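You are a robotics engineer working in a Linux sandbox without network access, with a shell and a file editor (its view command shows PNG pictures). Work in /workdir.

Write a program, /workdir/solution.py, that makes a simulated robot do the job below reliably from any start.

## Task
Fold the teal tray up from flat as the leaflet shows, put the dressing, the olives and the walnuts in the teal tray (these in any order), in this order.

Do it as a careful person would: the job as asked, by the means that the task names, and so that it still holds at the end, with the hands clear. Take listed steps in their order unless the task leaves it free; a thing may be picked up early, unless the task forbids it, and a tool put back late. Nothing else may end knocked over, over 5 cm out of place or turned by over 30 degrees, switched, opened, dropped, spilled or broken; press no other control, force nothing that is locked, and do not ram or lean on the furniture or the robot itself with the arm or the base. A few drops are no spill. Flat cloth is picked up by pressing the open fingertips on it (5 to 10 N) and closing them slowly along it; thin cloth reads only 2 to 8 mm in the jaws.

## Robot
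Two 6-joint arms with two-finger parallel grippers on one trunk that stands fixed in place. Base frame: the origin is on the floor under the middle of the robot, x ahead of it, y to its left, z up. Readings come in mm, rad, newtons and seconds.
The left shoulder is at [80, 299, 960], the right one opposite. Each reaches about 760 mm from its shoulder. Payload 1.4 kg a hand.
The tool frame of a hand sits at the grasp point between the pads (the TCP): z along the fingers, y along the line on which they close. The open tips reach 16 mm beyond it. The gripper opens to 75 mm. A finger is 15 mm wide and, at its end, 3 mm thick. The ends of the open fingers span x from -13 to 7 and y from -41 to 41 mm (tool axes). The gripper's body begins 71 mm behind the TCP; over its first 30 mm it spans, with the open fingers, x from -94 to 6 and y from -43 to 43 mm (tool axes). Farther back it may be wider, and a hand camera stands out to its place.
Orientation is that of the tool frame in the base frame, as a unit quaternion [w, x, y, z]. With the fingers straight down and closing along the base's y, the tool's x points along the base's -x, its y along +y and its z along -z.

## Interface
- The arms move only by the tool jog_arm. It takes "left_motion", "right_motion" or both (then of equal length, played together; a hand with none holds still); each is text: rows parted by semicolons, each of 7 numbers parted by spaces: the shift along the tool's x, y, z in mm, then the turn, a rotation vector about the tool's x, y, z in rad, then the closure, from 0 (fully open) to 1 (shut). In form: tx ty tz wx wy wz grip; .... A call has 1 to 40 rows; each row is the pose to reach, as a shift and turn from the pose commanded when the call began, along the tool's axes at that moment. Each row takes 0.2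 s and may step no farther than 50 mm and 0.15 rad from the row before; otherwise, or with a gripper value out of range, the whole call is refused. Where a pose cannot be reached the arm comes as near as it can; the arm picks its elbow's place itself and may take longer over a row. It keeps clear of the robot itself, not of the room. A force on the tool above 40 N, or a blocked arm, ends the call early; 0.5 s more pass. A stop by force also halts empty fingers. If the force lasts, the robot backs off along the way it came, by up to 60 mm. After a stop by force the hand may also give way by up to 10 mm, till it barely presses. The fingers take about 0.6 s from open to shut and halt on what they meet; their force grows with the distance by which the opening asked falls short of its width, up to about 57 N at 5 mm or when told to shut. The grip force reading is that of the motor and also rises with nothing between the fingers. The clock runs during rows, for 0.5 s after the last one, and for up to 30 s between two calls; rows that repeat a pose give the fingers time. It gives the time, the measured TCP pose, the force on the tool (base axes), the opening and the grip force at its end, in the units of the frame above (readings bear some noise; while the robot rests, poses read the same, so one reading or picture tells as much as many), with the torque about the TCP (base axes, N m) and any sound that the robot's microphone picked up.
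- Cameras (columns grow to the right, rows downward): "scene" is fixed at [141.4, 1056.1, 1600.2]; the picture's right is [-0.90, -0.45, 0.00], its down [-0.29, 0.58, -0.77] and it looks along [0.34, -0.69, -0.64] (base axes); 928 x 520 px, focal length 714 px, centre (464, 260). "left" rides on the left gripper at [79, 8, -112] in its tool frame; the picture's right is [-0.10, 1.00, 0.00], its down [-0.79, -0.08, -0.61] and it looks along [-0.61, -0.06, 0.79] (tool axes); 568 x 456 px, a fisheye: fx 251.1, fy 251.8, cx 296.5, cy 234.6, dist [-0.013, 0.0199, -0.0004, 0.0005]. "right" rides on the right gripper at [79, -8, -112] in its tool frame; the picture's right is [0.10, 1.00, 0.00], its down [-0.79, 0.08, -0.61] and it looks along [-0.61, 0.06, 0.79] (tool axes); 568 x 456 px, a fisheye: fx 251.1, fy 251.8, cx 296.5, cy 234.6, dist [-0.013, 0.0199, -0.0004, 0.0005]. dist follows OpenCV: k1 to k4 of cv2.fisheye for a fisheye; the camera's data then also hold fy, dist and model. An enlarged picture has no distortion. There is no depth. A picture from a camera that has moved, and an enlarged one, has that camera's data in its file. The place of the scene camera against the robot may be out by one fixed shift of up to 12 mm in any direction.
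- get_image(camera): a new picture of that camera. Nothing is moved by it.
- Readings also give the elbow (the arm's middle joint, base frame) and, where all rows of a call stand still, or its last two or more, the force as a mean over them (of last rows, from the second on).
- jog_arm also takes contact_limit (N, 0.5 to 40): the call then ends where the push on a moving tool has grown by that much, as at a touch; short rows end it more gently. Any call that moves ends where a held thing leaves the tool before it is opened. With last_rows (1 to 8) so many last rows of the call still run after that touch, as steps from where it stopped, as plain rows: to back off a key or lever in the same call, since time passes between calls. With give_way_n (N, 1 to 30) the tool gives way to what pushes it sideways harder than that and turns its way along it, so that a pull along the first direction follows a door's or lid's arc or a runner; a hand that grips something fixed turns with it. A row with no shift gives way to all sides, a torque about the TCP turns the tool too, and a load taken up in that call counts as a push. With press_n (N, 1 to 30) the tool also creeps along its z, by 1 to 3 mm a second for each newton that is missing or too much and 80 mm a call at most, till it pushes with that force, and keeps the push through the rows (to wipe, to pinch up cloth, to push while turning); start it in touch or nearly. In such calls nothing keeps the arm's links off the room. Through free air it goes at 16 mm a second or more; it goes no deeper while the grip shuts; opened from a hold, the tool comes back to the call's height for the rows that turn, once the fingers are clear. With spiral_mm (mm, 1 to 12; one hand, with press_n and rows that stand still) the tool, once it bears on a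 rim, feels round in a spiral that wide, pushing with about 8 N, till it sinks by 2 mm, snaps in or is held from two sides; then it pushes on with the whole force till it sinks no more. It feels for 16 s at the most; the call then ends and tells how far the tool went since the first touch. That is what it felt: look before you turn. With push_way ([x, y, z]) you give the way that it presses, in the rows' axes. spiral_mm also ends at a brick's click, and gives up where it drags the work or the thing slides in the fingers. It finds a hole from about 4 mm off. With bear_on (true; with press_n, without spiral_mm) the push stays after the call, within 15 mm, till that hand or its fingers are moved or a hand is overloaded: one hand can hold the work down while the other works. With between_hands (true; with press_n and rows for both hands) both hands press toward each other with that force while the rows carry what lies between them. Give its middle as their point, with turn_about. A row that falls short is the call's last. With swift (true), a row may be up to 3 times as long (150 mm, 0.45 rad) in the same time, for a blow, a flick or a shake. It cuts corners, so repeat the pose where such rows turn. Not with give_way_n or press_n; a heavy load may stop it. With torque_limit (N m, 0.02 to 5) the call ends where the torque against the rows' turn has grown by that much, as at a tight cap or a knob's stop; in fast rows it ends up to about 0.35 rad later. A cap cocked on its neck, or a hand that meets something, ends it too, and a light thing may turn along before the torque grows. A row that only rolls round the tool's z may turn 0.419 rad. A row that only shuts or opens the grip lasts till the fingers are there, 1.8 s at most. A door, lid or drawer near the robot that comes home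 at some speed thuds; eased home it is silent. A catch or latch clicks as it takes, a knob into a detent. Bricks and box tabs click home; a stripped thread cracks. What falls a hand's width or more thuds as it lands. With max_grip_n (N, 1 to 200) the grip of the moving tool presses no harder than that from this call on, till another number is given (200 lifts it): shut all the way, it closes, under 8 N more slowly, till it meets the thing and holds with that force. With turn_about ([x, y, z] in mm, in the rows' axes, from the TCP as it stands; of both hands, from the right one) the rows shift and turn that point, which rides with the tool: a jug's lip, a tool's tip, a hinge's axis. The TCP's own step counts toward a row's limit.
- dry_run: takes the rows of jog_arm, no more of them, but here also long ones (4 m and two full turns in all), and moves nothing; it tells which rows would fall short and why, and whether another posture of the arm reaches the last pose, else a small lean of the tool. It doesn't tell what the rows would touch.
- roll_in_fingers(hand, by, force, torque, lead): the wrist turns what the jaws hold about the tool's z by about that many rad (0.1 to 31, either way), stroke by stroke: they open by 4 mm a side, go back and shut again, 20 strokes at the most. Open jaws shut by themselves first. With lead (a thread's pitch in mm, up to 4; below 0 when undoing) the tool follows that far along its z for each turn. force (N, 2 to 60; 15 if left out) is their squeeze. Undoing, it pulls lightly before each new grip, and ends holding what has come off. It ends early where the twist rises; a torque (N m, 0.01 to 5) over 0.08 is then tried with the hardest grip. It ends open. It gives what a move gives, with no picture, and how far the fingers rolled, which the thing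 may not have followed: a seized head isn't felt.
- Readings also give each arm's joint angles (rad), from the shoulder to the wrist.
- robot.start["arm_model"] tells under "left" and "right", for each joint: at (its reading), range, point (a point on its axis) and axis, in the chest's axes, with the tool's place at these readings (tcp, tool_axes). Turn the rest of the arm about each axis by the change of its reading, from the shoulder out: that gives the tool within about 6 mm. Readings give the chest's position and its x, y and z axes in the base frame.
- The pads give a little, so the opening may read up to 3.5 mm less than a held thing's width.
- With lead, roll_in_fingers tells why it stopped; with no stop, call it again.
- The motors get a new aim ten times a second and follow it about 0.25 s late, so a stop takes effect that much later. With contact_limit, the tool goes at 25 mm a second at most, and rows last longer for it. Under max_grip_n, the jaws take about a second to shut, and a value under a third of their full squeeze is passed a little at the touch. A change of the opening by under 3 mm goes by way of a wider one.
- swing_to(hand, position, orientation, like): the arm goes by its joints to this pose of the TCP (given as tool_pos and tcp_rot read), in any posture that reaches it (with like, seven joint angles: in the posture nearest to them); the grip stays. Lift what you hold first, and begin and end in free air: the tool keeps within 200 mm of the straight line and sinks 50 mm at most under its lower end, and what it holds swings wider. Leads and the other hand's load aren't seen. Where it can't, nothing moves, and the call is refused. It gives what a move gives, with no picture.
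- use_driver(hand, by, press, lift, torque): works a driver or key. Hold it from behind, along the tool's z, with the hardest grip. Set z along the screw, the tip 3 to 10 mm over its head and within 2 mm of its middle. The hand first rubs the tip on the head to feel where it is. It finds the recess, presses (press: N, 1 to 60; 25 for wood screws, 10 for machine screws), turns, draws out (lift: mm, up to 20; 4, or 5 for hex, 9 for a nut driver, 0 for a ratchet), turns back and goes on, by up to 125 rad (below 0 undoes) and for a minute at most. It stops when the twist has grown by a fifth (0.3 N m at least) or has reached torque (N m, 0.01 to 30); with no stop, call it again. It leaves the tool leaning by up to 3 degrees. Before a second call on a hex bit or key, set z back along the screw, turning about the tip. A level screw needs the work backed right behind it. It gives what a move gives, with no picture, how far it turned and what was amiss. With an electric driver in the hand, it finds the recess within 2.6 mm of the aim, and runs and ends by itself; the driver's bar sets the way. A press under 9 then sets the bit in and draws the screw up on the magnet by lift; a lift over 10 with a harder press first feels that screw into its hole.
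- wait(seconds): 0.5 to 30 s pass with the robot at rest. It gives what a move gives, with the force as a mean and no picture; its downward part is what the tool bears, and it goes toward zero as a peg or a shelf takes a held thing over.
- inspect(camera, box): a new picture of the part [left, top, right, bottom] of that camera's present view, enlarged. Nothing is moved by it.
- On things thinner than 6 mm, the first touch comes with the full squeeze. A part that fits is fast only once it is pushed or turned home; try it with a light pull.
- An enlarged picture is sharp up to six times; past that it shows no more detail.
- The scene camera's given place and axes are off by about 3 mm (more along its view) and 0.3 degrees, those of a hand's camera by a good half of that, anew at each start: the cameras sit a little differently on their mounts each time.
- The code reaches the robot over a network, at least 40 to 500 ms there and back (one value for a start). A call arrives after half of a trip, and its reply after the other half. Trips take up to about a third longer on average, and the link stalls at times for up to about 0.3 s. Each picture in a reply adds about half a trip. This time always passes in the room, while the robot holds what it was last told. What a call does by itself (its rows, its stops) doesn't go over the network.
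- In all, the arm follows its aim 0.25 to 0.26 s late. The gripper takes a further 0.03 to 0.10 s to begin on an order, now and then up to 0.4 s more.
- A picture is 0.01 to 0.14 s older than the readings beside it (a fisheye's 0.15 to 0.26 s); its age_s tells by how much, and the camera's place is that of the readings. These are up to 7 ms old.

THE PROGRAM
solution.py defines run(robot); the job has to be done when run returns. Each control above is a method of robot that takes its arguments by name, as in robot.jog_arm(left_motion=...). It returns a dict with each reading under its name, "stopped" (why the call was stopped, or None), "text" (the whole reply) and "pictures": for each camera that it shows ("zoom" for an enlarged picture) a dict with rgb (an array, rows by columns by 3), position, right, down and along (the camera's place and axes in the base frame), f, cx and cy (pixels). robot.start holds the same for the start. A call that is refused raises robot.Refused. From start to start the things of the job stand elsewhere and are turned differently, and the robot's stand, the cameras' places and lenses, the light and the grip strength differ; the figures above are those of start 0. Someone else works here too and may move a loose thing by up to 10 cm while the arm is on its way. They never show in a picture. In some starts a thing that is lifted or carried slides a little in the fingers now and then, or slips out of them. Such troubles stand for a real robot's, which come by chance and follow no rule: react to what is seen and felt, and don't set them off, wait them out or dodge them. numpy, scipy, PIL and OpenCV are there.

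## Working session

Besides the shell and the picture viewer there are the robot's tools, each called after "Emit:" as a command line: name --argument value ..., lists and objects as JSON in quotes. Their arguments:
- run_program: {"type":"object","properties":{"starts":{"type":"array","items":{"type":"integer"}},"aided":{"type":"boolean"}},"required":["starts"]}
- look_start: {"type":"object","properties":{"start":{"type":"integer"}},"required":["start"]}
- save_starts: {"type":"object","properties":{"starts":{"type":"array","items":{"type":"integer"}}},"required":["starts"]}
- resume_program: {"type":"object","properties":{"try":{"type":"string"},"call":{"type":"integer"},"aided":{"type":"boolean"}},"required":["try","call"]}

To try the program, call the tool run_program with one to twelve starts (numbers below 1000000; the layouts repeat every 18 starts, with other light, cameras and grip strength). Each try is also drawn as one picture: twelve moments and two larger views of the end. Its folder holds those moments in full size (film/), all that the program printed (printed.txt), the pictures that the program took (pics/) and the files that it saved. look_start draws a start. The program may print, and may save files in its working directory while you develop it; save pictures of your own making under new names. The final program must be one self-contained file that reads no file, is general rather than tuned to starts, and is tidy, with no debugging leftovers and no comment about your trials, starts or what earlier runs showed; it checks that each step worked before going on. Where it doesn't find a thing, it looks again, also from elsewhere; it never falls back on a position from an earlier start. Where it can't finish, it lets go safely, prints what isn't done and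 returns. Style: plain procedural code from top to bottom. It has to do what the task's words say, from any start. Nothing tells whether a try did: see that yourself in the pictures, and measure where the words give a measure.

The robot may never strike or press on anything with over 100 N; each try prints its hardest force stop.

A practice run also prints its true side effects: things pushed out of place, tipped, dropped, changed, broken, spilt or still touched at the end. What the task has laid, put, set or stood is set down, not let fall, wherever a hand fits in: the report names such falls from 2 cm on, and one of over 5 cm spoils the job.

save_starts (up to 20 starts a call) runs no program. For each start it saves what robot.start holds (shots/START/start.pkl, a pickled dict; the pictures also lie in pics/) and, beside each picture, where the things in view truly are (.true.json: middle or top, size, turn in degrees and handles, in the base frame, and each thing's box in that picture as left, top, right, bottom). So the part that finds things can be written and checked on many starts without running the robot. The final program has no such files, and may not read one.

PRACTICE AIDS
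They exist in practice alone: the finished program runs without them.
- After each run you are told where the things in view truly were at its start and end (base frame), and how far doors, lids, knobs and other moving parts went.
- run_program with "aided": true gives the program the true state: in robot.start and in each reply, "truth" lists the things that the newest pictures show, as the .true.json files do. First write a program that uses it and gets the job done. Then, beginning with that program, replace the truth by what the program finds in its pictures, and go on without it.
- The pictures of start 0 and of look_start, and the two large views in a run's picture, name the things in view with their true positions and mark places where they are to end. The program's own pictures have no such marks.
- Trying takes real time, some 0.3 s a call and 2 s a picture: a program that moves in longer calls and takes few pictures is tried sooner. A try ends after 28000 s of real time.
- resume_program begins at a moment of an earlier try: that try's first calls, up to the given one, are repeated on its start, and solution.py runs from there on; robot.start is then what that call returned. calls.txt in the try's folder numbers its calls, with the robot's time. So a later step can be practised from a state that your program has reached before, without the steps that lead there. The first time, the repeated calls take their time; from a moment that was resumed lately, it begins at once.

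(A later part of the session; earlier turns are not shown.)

Emit:
run_program --starts '[2]' --aided true

```text
start 2: the program ran to its end; ended at 91 s after 76 calls; force stops 0; side effects: none; picture: runs/028_start2/film.png
truly, at the start (base frame, mm): teal tray middle [413.0, 118.0, 741.0], turned -82.0 degrees; dressing middle [659.0, -130.0, 796.0], turned -46.0 degrees; teal tray inside top [417.0, 118.0, 742.0], turned -82.0 degrees; olives middle [667.0, -209.0, 790.0], turned -38.0 degrees; walnuts middle [675.0, -289.0, 783.0], turned -30.0 degrees; teal tray front wall middle [347.0, 109.0, 741.0], turned to -0.0 degrees (shut 90.0, open 0.0); teal tray left front ear middle [332.0, 230.0, 741.0], turned to 0.0 degrees (shut 90.0, open 0.0); teal tray right front ear middle [365.0, -12.0, 741.0], turned to 0.0 degrees (shut 90.0, open 0.0); teal tray left outer wall middle [396.0, 244.0, 741.0], turned to 0.0 degrees (shut 90.0, open 0.0); teal tray right outer wall middle [431.0, -8.0, 741.0], turned to 0.0 degrees (shut 90.0, open 0.0); teal tray left wall top middle [393.0, 267.0, 741.0], turned to -0.0 degrees (shut 90.0, open 0.0); teal tray right wall top middle [434.0, -31.0, 741.0], turned to -0.0 degrees (shut 90.0, open 0.0); teal tray back wall middle [480.0, 127.0, 741.0], turned to -0.0 degrees (shut 90.0, open 0.0); teal tray left inner wall middle [390.0, 289.0, 741.0], turned to -0.0 degrees (shut 90.0, open 0.0); teal tray right inner wall middle [437.0, -53.0, 741.0], turned to -0.0 degrees (shut 90.0, open 0.0); teal tray left back ear middle [461.0, 248.0, 741.0], turned to 0.0 degrees (shut 90.0, open 0.0)
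truly, at the end (base frame, mm): teal tray middle [339.0, 118.0, 741.0], turned -85.0 degrees; dressing middle [659.0, -130.0, 796.0], turned -46.0 degrees; teal tray inside top [343.0, 118.0, 742.0], turned -85.0 degrees; olives middle [667.0, -209.0, 790.0], turned -38.0 degrees; walnuts middle [675.0, -289.0, 783.0], turned -30.0 degrees; teal tray front wall middle [272.0, 112.0, 742.0], turned to 3.4 degrees (shut 90.0, open 0.0); teal tray back wall middle [406.0, 124.0, 742.0], turned to 2.6 degrees (shut 90.0, open 0.0); teal tray left front ear middle [263.0, 234.0, 742.0], turned to 0.3 degrees (shut 90.0, open 0.0); teal tray right front ear middle [285.0, -10.0, 742.0], turned to 0.2 degrees (shut 90.0, open 0.0); teal tray left outer wall middle [328.0, 244.0, 741.0], turned to 0.2 degrees (shut 90.0, open 0.0); teal tray right outer wall middle [351.0, -9.0, 741.0], turned to 0.1 degrees (shut 90.0, open 0.0); teal tray left wall top middle [326.0, 267.0, 741.0], turned to -0.0 degrees (shut 90.0, open 0.0); teal tray right wall top middle [353.0, -32.0, 741.0], turned to -0.0 degrees (shut 90.0, open 0.0); teal tray left back ear middle [393.0, 246.0, 742.0], turned to 0.3 degrees (shut 90.0, open 0.0); teal tray right back ear middle [415.0, 1.0, 742.0], turned to 0.2 degrees (shut 90.0, open 0.0); teal tray left inner wall middle [324.0, 290.0, 741.0], turned to -0.0 degrees (shut 90.0, open 0.0)
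truly, parts that move: teal tray front wall turns from 90 (shut) to 0 (open) degrees: -0 at the start, -0 to 3.4 on the way, 3.4 at the end; teal tray left front ear turns from 90 (shut) to 0 (open) degrees: 0 at the start, 0 to 0.3 on the way, 0.3 at the end; teal tray right front ear turns from 90 (shut) to 0 (open) degrees: 0 at the start, 0 to 0.2 on the way, 0.2 at the end; teal tray left outer wall turns from 90 (shut) to 0 (open) degrees: 0 at the start, 0 to 0.2 on the way, 0.2 at the end; teal tray right outer wall turns from 90 (shut) to 0 (open) degrees: 0 at the start, 0 to 0.3 on the way, 0.1 at the end; teal tray left wall top turns from 90 (shut) to 0 (open) degrees: -0 at the start, -0 to -0 on the way, -0 at the end; teal tray right wall top turns from 90 (shut) to 0 (open) degrees: -0 at the start, -0 to -0 on the way, -0 at the end; teal tray back wall turns from 90 (shut) to 0 (open) degrees: -0 at the start, -0 to 2.6 on the way, 2.6 at the end
[346, 118, 741] -84 t0| W 3 2 | +e 0 0 o0 t-0 i-0 | -e 0 0 o0 t-0 i-0
g42 l tip [ -5.7 -43.   11.5] cmd [  4.5 -19.5  -3.1] F [-0.  -3.   7.6] gap 41.3 [345, 118, 741] -84 t0| W 3 2 | +e 0 0 o0 t-0 i-0 | -e 0 0 o0 t-0 i-0
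g30 l tip [ -5.3 -37.4   7.5] cmd [  6.1 -10.3  -8.6] F [ 0.3 -1.9 11.5] gap 29.5 [345, 118, 741] -84 t0| W 3 2 | +e 0 0 o0 t-0 i-0 | -e 0 0 o0 t-0 i-0
g22 l tip [ -4.8 -32.1   4.2] cmd [  9.1   0.7 -15. ] F [ 0.9 -2.2 15.8] gap 20.6 [345, 118, 741] -84 t0| W 3 2 | +e 0 0 o0 t-0 i-0 | -e 0 0 o0 t-0 i-0
g17 l tip [ -4.3 -29.4   2.1] cmd [ 12.3  10.4 -20.3] F [ 1.2 -2.3 18.9] gap 15.7 [345, 118, 741] -85 t0| W 3 2 | +e 0 0 o0 t-0 i-0 | -e 0 0 o0 t-0 i-0
free l tip [ -5.3 -54.4  70.7] cmd [ -5.8 -56.6  73. ] F [-1.6 -1.  -1.7] gap 62.3 [344, 118, 741] -84 t0| W 3 2 | +e 0 0 o0 t-0 i-0 | -e 0 0 o0 t-0 i-0
look left 127 128 0.14 tip in tray [ -5.1 -54.   69.6] {('wall', 1): 1, ('wall', -1): 3}
look left 133 133 0.16 tip in tray [-4.8 47.6 79.6] {('wall', 1): 3, ('wall', -1): 1}
look left 109 109 0.17 tip in tray [-5.3 66.3 22.1] {('wall', 1): 5, ('wall', -1): 2}
down l tip [-3.9 65.4  6.9] cmd [ 6.1 77.8  3.5] F [ 0.6  1.6 22.7] gap 74.6 [344, 118, 741] -84 t0| W 3 2 | +e 0 0 o0 t-0 i-0 | -e 0 0 o0 t-0 i-0
g66 l tip [-3.8 60.4  9.8] cmd [ 4.  66.3  5.9] F [ 0.5  2.9 21.8] gap 65.2 [343, 118, 741] -84 t0| W 3 2 | +e 0 0 o0 t-0 i-0 | -e 0 0 o0 t-0 i-0
g60 l tip [-3.8 56.9 12.5] cmd [ 2.  55.2  7.3] F [ 0.   1.  18.7] gap 59.4 [343, 117, 741] -84 t0| W 3 2 | +e 0 0 o0 t-0 i-0 | -e 0 0 o0 t-0 i-0
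g52 l tip [-3.9 50.5 16.2] cmd [-0.6 39.6  5.9] F [ 0.9  0.  18.3] gap 51.7 [342, 117, 741] -85 t0| W 3 2 | +e 0 0 o0 t-0 i-0 | -e 0 0 o0 t-0 i-0
g42 l tip [-4.4 45.3 16.2] cmd [-1.9 27.7  1.4] F [ 0.1  1.  16.6] gap 41.5 [341, 117, 741] -85 t0| W 3 3 | +e 0 0 o0 t-0 i-0 | -e 0 0 o0 t-0 i-0
g30 l tip [-2.7 40.2 12.9] cmd [-1.7 19.  -4.2] F [-0.5  1.  17.9] gap 29.8 [340, 118, 741] -85 t0| W 3 3 | +e 0 0 o0 t-0 i-0 | -e 0 0 o0 t-0 i-0
g22 l tip [-2.4 36.8  9.7] cmd [ -1.    9.8 -10.4] F [-1.4  0.9 20.7] gap 20.6 [340, 118, 741] -85 t0| W 3 3 | +e 0 0 o0 t-0 i-0 | -e 0 0 o0 t-0 i-0
g17 l tip [-2.3 35.3  8.2] cmd [ -0.4   1.9 -15.5] F [-2.1 -1.8 25.3] gap 15.7 [339, 118, 741] -85 t0| W 3 3 | +e 0 0 o0 t-0 i-0 | -e 0 0 o0 t-0 i-0
free l tip [-5.1 58.1 71.7] cmd [-5.4 56.2 73.9] F [ 0.9  1.4 -0. ] gap 62.2 [339, 118, 741] -85 t0| W 3 3 | +e 0 0 o0 t-0 i-0 | -e 0 0 o0 t-0 i-0
look left 111 111 0.12 tip in tray [-5.  53.4 68.1] {('wall', 1): 4, ('wall', -1): 4}
```

```bash
cd /workdir; cut -c1-150 runs/028_start2/printed.txt | head -30
```

```text
[ 0.6 -0.2  0.6]
[-1.5  0.1 -0. ]
H 20.31425568518727 181.31483391399607
first l tip [12.8 -4.7 25.7] cmd [10.6 -3.  26.3] F [ 0.  -0.2 -1.4] gap 0.0 [399, 120, 741] -85 t0| W 3 2 | +e 0 0 o0 t-0 i-0 | -e 0 0 o0 t-0 i?
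first r tip [ 9.1 14.3 43.1] cmd [11.1 12.  45.6] F [-0.2 -0.1  0. ] gap 0.0 [399, 120, 741] -85 t0| W 3 2 | +e 0 0 o0 t-0 i-0 | -e 0 0 o0 t-0 i?
free l tip [ -1.6 -98.8   9.9] cmd [ -0. -97.   8.] F [0.9 1.9 0.4] gap 0.0 [399, 120, 741] -85 t0| W 3 2 | +e 0 0 o0 t-0 i-0 | -e 0 0 o0 t-0 i-0
look left 104 105 0.27 tip in tray [  -6.7 -113.1   14.1] {('wall', 1): 3, ('wall', -1): -1}
look right 108 109 0.1 tip in tray [-1.7 80.   9.4] {('wall', 1): 1, ('wall', -1): 2}
[ 1.2  1.  -0.6]
[ 1.6  4.6 -0.9]
30 l tip [  7.6 -25.7  21.2] cmd [  7.1 -27.3  20.9] F [ 0.5  0.2 -0.9] gap 0.0 [344, 118, 741] -85 t0| W 3 2 | +e 0 0 o0 t-0 i-0 | -e 0 0 o0 t-0 i-0
30 r tip [ 7.7 40.2 31.9] cmd [ 7.6 38.8 32.3] F [ 2.1 -0.6 -0.6] gap 0.0 [344, 118, 741] -85 t0| W 3 2 | +e 0 0 o0 t-0 i-0 | -e 0 0 o0 t-0 i-0
54 l tip [  7.2 -16.4  37.1] cmd [  7.  -16.5  36.7] F [1.2 1.1 0. ] gap 0.0 [344, 118, 741] -85 t0| W 3 2 | +e 0 0 o0 t-0 i-0 | -e 0 0 o0 t-0 i-0
54 r tip [ 7.5 29.2 46.9] cmd [ 6.9 27.7 47. ] F [ 1.5 -0.4 -1. ] gap 0.0 [344, 118, 741] -85 t0| W 3 2 | +e 0 0 o0 t-0 i-0 | -e 0 0 o0 t-0 i-0
78 l tip [ 6.5 -6.6 46.5] cmd [ 6.5 -5.7 46.7] F [ 0.4  1.5 -0.2] gap 0.0 [344, 118, 741] -85 t0| W 3 2 | +e 0 0 o0 t-0 i-0 | -e 0 0 o0 t-0 i-0
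78 r tip [ 6.  17.3 54.7] cmd [ 5.5 15.9 55.2] F [ 1.1 -0.9 -0.2] gap 0.0 [344, 118, 741] -85 t0| W 3 2 | +e 0 0 o0 t-0 i-0 | -e 0 0 o0 t-0 i-0
100 l tip [ 4.3 -7.  45.1] cmd [ 4.4 -7.1 46.2] F [0.3 2.1 0.7] gap 0.0 [344, 118, 741] -85 t0| W 3 2 | +e 0 0 o0 t-0 i-0 | -e 0 0 o0 t-0 i-0
100 r tip [ 3.  15.2 52. ] cmd [ 3.4 13.9 51.7] F [-2.8  2.1 -0.6] gap 0.0 [344, 118, 741] -85 t0| W 3 2 | +e 0 0 o0 t-0 i-0 | -e 0 0 o0 t-0 i-0
free l tip [  1.5 -95.8  22.7] cmd [ -0. -95.  24.] F [-0.9 -3.9 -1.2] gap 0.0 [344, 118, 741] -85 t0| W 3 2 | +e 0 0 o0 t-0 i-0 | -e 0 0 o0 t-0 i-0
look left 16 19 0.44 tip in tray [  -2.3 -109.    27.8] {('wall', 1): 2, ('wall', -1): 2}
look left 132 132 0.11 tip in tray [-10.1 -91.5  76.6] {('wall', 1): 3, ('wall', -1): 2}
look left 116 116 0.13 tip in tray [ -7.5 -68.   17.3] {('wall', 1): 1, ('wall', -1): 3}
down l tip [ -4.9 -63.6   5.6] cmd [ -2.6 -62.2   1.1] F [-1.5 -0.8 16.2] gap 74.8 [344, 118, 741] -85 t0| W 3 2 | +e 0 0 o0 t-0 i-0 | -e 0 0 o0 t-0 i
g66 l tip [ -6.  -58.8   8.1] cmd [ -1.  -51.    2.5] F [-0.9 -0.9 12.5] gap 65.4 [345, 118, 741] -85 t0| W 3 2 | +e 0 0 o0 t-0 i-0 | -e 0 0 o0 t-0 i-
g60 l tip [ -5.8 -55.6  10.6] cmd [  0.8 -41.1   2.9] F [-1.3 -1.9  9.7] gap 59.9 [345, 118, 741] -84 t0| W 3 2 | +e 0 0 o0 t-0 i-0 | -e 0 0 o0 t-0 i-
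g52 l tip [ -5.4 -50.   12.8] cmd [  3.3 -28.5   0.9] F [-1.3 -2.2  8. ] gap 51.6 [346, 118, 741] -84 t0| W 3 2 | +e 0 0 o0 t-0 i-0 | -e 0 0 o0 t-0 i-
g42 l tip [ -5.7 -43.   11.5] cmd [  4.5 -19.5  -3.1] F [-0.  -3.   7.6] gap 41.3 [345, 118, 741] -84 t0| W 3 2 | +e 0 0 o0 t-0 i-0 | -e 0 0 o0 t-0 i-
g30 l tip [ -5.3 -37.4   7.5] cmd [  6.1 -10.3  -8.6] F [ 0.3 -1.9 11.5] gap 29.5 [345, 118, 741] -84 t0| W 3 2 | +e 0 0 o0 t-0 i-0 | -e 0 0 o0 t-0 i-
g22 l tip [ -4.8 -32.1   4.2] cmd [  9.1   0.7 -15. ] F [ 0.9 -2.2 15.8] gap 20.6 [345, 118, 741] -84 t0| W 3 2 | +e 0 0 o0 t-0 i-0 | -e 0 0 o0 t-0 i-
g17 l tip [ -4.3 -29.4   2.1] cmd [ 12.3  10.4 -20.3] F [ 1.2 -2.3 18.9] gap 15.7 [345, 118, 741] -85 t0| W 3 2 | +e 0 0 o0 t-0 i-0 | -e 0 0 o0 t-0 i-
```

```bash
cd /workdir; ls; ls dev; cat dev/mk.sh; cat dev/lib.py
```

```text
__pycache__
dev
mont.py
pics
runs
shots
solution.py
start0
col.py
e1.py
e10.py
e11.py
e12.py
e13.py
e14.py
e15.py
e16.py
e17.py
e2.py
e3.py
e4.py
e5.py
e6.py
e7.py
e8.py
e9.py
fitk.py
lib.py
mk.sh
ortho.py
st.py
t1.py
t2.py
vis.py
w.py
#!/bin/sh
cd /workdir/dev; cat "$@" > /workdir/solution.py; python3 -m py_compile /workdir/solution.py
import numpy as np, cv2, json, pickle, re
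from scipy.spatial.transform import Rotation as Rot
np.set_printoptions(precision=1,suppress=True,linewidth=200)
A=np.array
def unit(v): v=A(v,float); return v/np.linalg.norm(v)
def rv(v): return cv2.Rodrigues(A(v,float))[0]
def lg(R): return Rot.from_matrix(R).as_rotvec()
def pose(p,R):
    T=np.eye(4); T[:3,:3]=R; T[:3,3]=p; return T
def axes(z,x=None,y=None):
    z=unit(z)
    if x is not None:
        y=unit(np.cross(z,x)); x=np.cross(y,z)
    else:
        x=unit(np.cross(y,z)); y=np.cross(z,x)
    return np.stack([x,y,z],1)
def Rx(d): return rv([np.radians(d),0,0])
def Ry(d): return rv([0,np.radians(d),0])
def Rz(d): return rv([0,0,np.radians(d)])
def tr(x,y,z): return pose([x,y,z],np.eye(3))
inv=np.linalg.inv
DOWN=np.diag([-1.,1,-1])
def qpose(r,h):
    w,x,y,z=r[h+'_tcp_rot']; return pose(r[h+'_tool_pos'],Rot.from_quat([x,y,z,w]).as_matrix())
J=[0,1,3,4,5,6]
class Arm:
    def __init__(s,m,chest=(0,0,960)):
        s.at=A(m['at'])[J]; s.rng=A(m['range'])[J]; s.pt=A(m['point'])[J]+chest; s.ax=A(m['axis'])[J]
        s.ax/=np.linalg.norm(s.ax,axis=1)[:,None]
        s.T0=pose(A(m['tcp'])+chest,Rot.from_matrix(A(m['tool_axes']).T).as_matrix())
    def fk(s,q):
        R=np.eye(3);t=np.zeros(3);P=[];X=[]
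        for i in range(6):
            p=R@s.pt[i]+t; a=R@s.ax[i]; P.append(p);X.append(a)
            D=rv(a*(q[i]-s.at[i])); R=D@R; t=D@(t-p)+p
        return pose(t,R)@s.T0,A(P),A(X)
    def ik(s,T,q=None,n=60):
        q=s.at.copy() if q is None else A(q,float)
        for k in range(n):
            F,P,X=s.fk(q)
            e=np.r_[T[:3,3]-F[:3,3],200*cv2.Rodrigues(T[:3,:3]@F[:3,:3].T)[0].ravel()]
            if np.linalg.norm(e)<0.05: break
            Jm=np.r_[np.cross(X,F[:3,3]-P).T,200*X.T]
            dq=np.linalg.solve(Jm.T@Jm+25*np.eye(6),Jm.T@e)
            dq*=min(1,0.4/np.abs(dq).max())
            q=np.clip(q+dq,s.rng[:,0],s.rng[:,1])
        return q,np.linalg.norm(e)
def project(c,P):
    d=A(P,float)-c['position']; x=d@c['right']; y=d@c['down']; z=d@c['along']
    if c.get('model')=='fisheye':
        r=np.hypot(x,y)+1e-9; t=np.arctan2(r,z); k=c['dist']; td=t*(1+k[0]*t**2+k[1]*t**4+k[2]*t**6+k[3]*t**8)
        return np.stack([c['cx']+c['f']*td*x/r,c['cy']+c['fy']*td*y/r],-1)
    return np.stack([c['cx']+c['f']*x/z,c['cy']+c['f']*y/z],-1)
class S: pass
def init(robot):
    S.robot=robot; S.r=robot.start; S.scene=robot.start['pictures'].get('scene') 
    S.cmd={h:qpose(S.r,h) for h in('left','right')}
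    S.grip={h:0. if S.r[h+'_finger_gap']>70 else 1. if S.r[h+'_finger_gap']<4 else 1-S.r[h+'_finger_gap']/75 for h in('left','right')}
    S.truth=robot.start.get('truth')
    S.model=robot.start.get('arm_model',MODEL); S.arm={h:Arm(S.model[h]) for h in('left','right')}
def took(r):
    if 'left_tool_pos' in r: S.r=r
    if r.get('truth'): S.truth=r['truth']
    return r
def meas(h): return qpose(S.r,h)
def interp(Ta,Tb,f):
    return pose(Ta[:3,3]*(1-f)+Tb[:3,3]*f,Ta[:3,:3]@rv(lg(Ta[:3,:3].T@Tb[:3,:3])*f))
def go(left=None,right=None,step=30,turn=0.12,hold=0,**kw):
    """each hand: list of poses or (pose,grip)"""
    paths={h:(p if isinstance(p,list) else [p]) for h,p in(('left',left),('right',right)) if p is not None}
    n=max(len(p) for p in paths.values()); rows={h:[] for h in paths}
    cur={h:(S.cmd[h],S.grip[h]) for h in paths}
    for i in range(n):
        nxt={}
        for h,p in paths.items():
            e=p[min(i,len(p)-1)]
            nxt[h]=(cur[h][0] if e[0] is None else e[0],e[1]) if isinstance(e,tuple) else (e,cur[h][1])
        m=1
        for h in paths:
            D=inv(cur[h][0])@nxt[h][0]
            m=max(m,int(np.ceil(np.linalg.norm(D[:3,3])/step)),int(np.ceil(np.linalg.norm(lg(D[:3,:3]))/turn)))
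        for k in range(1,m+1):
            for h in paths: rows[h].append((interp(cur[h][0],nxt[h][0],k/m),cur[h][1]+(nxt[h][1]-cur[h][1])*k/m))
        cur=nxt
    for h in paths: rows[h]+=[rows[h][-1]]*hold
    N=len(next(iter(rows.values())))
    i=0
    while i<N:
        j=min(N,i+40)
        for h in paths:
            for k in range(i,j):
                if np.linalg.norm(lg(S.cmd[h][:3,:3].T@rows[h][k][0][:3,:3]))>1.2: j=max(k,i+1); break
        args={}
        for h in paths:
            I=inv(S.cmd[h]); L=[]
            for T,g in rows[h][i:j]:
                D=I@T; L.append(' '.join('%.2f'%v for v in D[:3,3])+' '+' '.join('%.5f'%v for v in lg(D[:3,:3]))+' %.3f'%g)
            args[h+'_motion']='; '.join(L)
        r=took(S.robot.jog_arm(**args,**kw))
        for h in paths: S.cmd[h],S.grip[h]=rows[h][j-1]
        for h in paths: LOG.append((h,S.cmd[h],meas(h),joints(h),S.r[h+'_wrist_force'],S.r[h+'_moment'],r['stopped']))
        extra=[l for l in r['text'].split('\n') if not l.startswith(('left_','right_','chest','time_s','left joints','right joints','stops so far'))]
        if extra: print('   !',extra)
        if r['stopped']:
            for h in paths: S.cmd[h]=meas(h)
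            return r
        m=re.search(r'out of reach.*?row (\d+)',r['text'])
        if m:
            for h in paths: S.cmd[h],S.grip[h]=rows[h][i+int(m.group(1))-1]
            return r
        i=j
    return r
def show(h,tag=''):
    M=meas(h); C=S.cmd[h]
    print(tag,h[0],'t',S.r['time_s'],'p',M[:3,3],'m-c',M[:3,3]-C[:3,3],np.degrees(lg(M[:3,:3]@C[:3,:3].T)),'F',S.r[h+'_wrist_force'],'gap',S.r[h+'_finger_gap'])
def pic(cam): return took(S.robot.get_image(camera=cam))['pictures'][cam]
def zoom(P,half=60):
    if S.scene is None: S.scene=pic('scene')
    c=S.scene; q=project(c,P); s=half*c['f']/np.linalg.norm(A(P)-c['position'])
    b=[max(0,q[0]-s*1.78),max(0,q[1]-s),min(927,q[0]+s*1.78),min(519,q[1]+s)]
    return took(S.robot.inspect(camera='scene',box=[int(v) for v in b]))['pictures']['zoom']
def thing(n):
    for t in S.truth:
        if t['name']==n: return t
def angles():
    t=thing('teal tray')
    s=' '.join('%s=%.0f'%(''.join(w[0] for w in x['name'].split()[2:]),x['now']) for x in sorted(S.truth,key=lambda x:x['name']) if 'now' in x)
    return (str((t['centre'],t['yaw'],t['tilt'])) if t else '')+' '+s
def trayframe():
    t=thing('teal tray'); a=(t['yaw'])%180
    return pose([t['centre'][0],t['centre'][1],740.],Rz(a))
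def tip(P,R,off=(-2,0,16)): return pose(A(P,float)-R@A(off,float),R)
def up(T,d): return tr(0,0,d)@T
def lean(az,deg,roll=0):
    """fingers lean by deg from straight down, pointing toward azimuth az; roll 0: camera beneath"""
    return Rz(az)@Ry(-deg)@DOWN@Rz(roll)
def swing(h,T):
    w=Rot.from_matrix(T[:3,:3]).as_quat()
    took(S.robot.swing_to(hand=h,position=[float(v) for v in T[:3,3]],orientation=[float(w[3]),float(w[0]),float(w[1]),float(w[2])]))
    S.cmd[h]=T

LOG=[]
KP=A([400,400,400,17,15,11.])*1000
def joints(h): return A(S.r[h+'_joint angles'])[J]
def loaded(h,T,F,off=(-2,0,16)):
    """the command that leaves the hand at T while its point off presses with F"""
    arm=S.arm[h]; q,e=arm.ik(T,joints(h)); F0,P,X=arm.fk(q); p=F0[:3,:3]@A(off,float)+F0[:3,3]
    return arm.fk(q+np.cross(X,p-P)@A(F,float)/KP)[0]@inv(F0)@T
def savelog(): pickle.dump((LOG,S.model),open('log.pkl','wb'))
MODEL={'left': {'at': [0.68818, 0.13422, 0.0, 1.54409, 1.46311, 1.56731, 0.68557], 'range': [[-2.58309, 3.01942], [-1.53589, 2.05949], [0.0, 0.0], [0.03491, 3.05433], [-1.53589, 1.53589], [0.03491, 3.10669], [-2.05949, 2.05949]], 'point': [[60.0, 300.0, -40.9], [75.4, 287.3, 0.0], [75.4, 287.3, 0.0], [102.7, 264.8, 261.6], [295.9, 106.0, 295.0], [326.4, 81.0, 221.0], [295.8, 106.0, 185.7]], 'axis': [[0.0, 0.0, -1.0], [0.6351, 0.7724, 0.0], [0.0, 0.0, 0.0], [0.6351, 0.7724, 0.0], [0.6351, 0.7724, 0.0], [0.7724, -0.6351, 0.0002], [0.002, 0.0028, 1.0]], 'slides': [False, False, False, False, False, False, False], 'tcp': [251.5, 105.7, 54.8], 'tool_axes': [[-1.0, 0.0027, 0.002], [0.0026, 1.0, -0.0028], [-0.002, -0.0028, -1.0]]}, 'right': {'at': [-0.58922, 0.07854, 0.0, 1.68599, 1.37445, 1.57795, -0.58661], 'range': [[-2.58309, 3.01942], [-1.53589, 2.05949], [0.0, 0.0], [0.03491, 3.05433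], [-1.53589, 1.53589], [0.03491, 3.10669], [-2.05949, 2.05949]], 'point': [[60.0, -300.0, -40.9], [76.6, -311.1, 0.0], [76.6, -311.1, 0.0], [93.9, -322.6, 263.2], [303.4, -462.6, 274.9], [336.3, -484.7, 201.0], [303.4, -463.0, 165.6]], 'axis': [[0.0, 0.0, 1.0], [0.5556, 0.8314, 0.0], [0.0, 0.0, 0.0], [0.5556, 0.8314, 0.0], [0.5556, 0.8314, 0.0], [-0.8314, 0.5556, -0.0027], [-0.0017, -0.0074, -1.0]], 'slides': [False, False, False, False, False, False, False], 'tcp': [259.2, -463.8, 34.7], 'tool_axes': [[-1.0, 0.0026, 0.0017], [0.0026, 1.0, -0.0074], [-0.0017, -0.0074, -1.0]]}}
```

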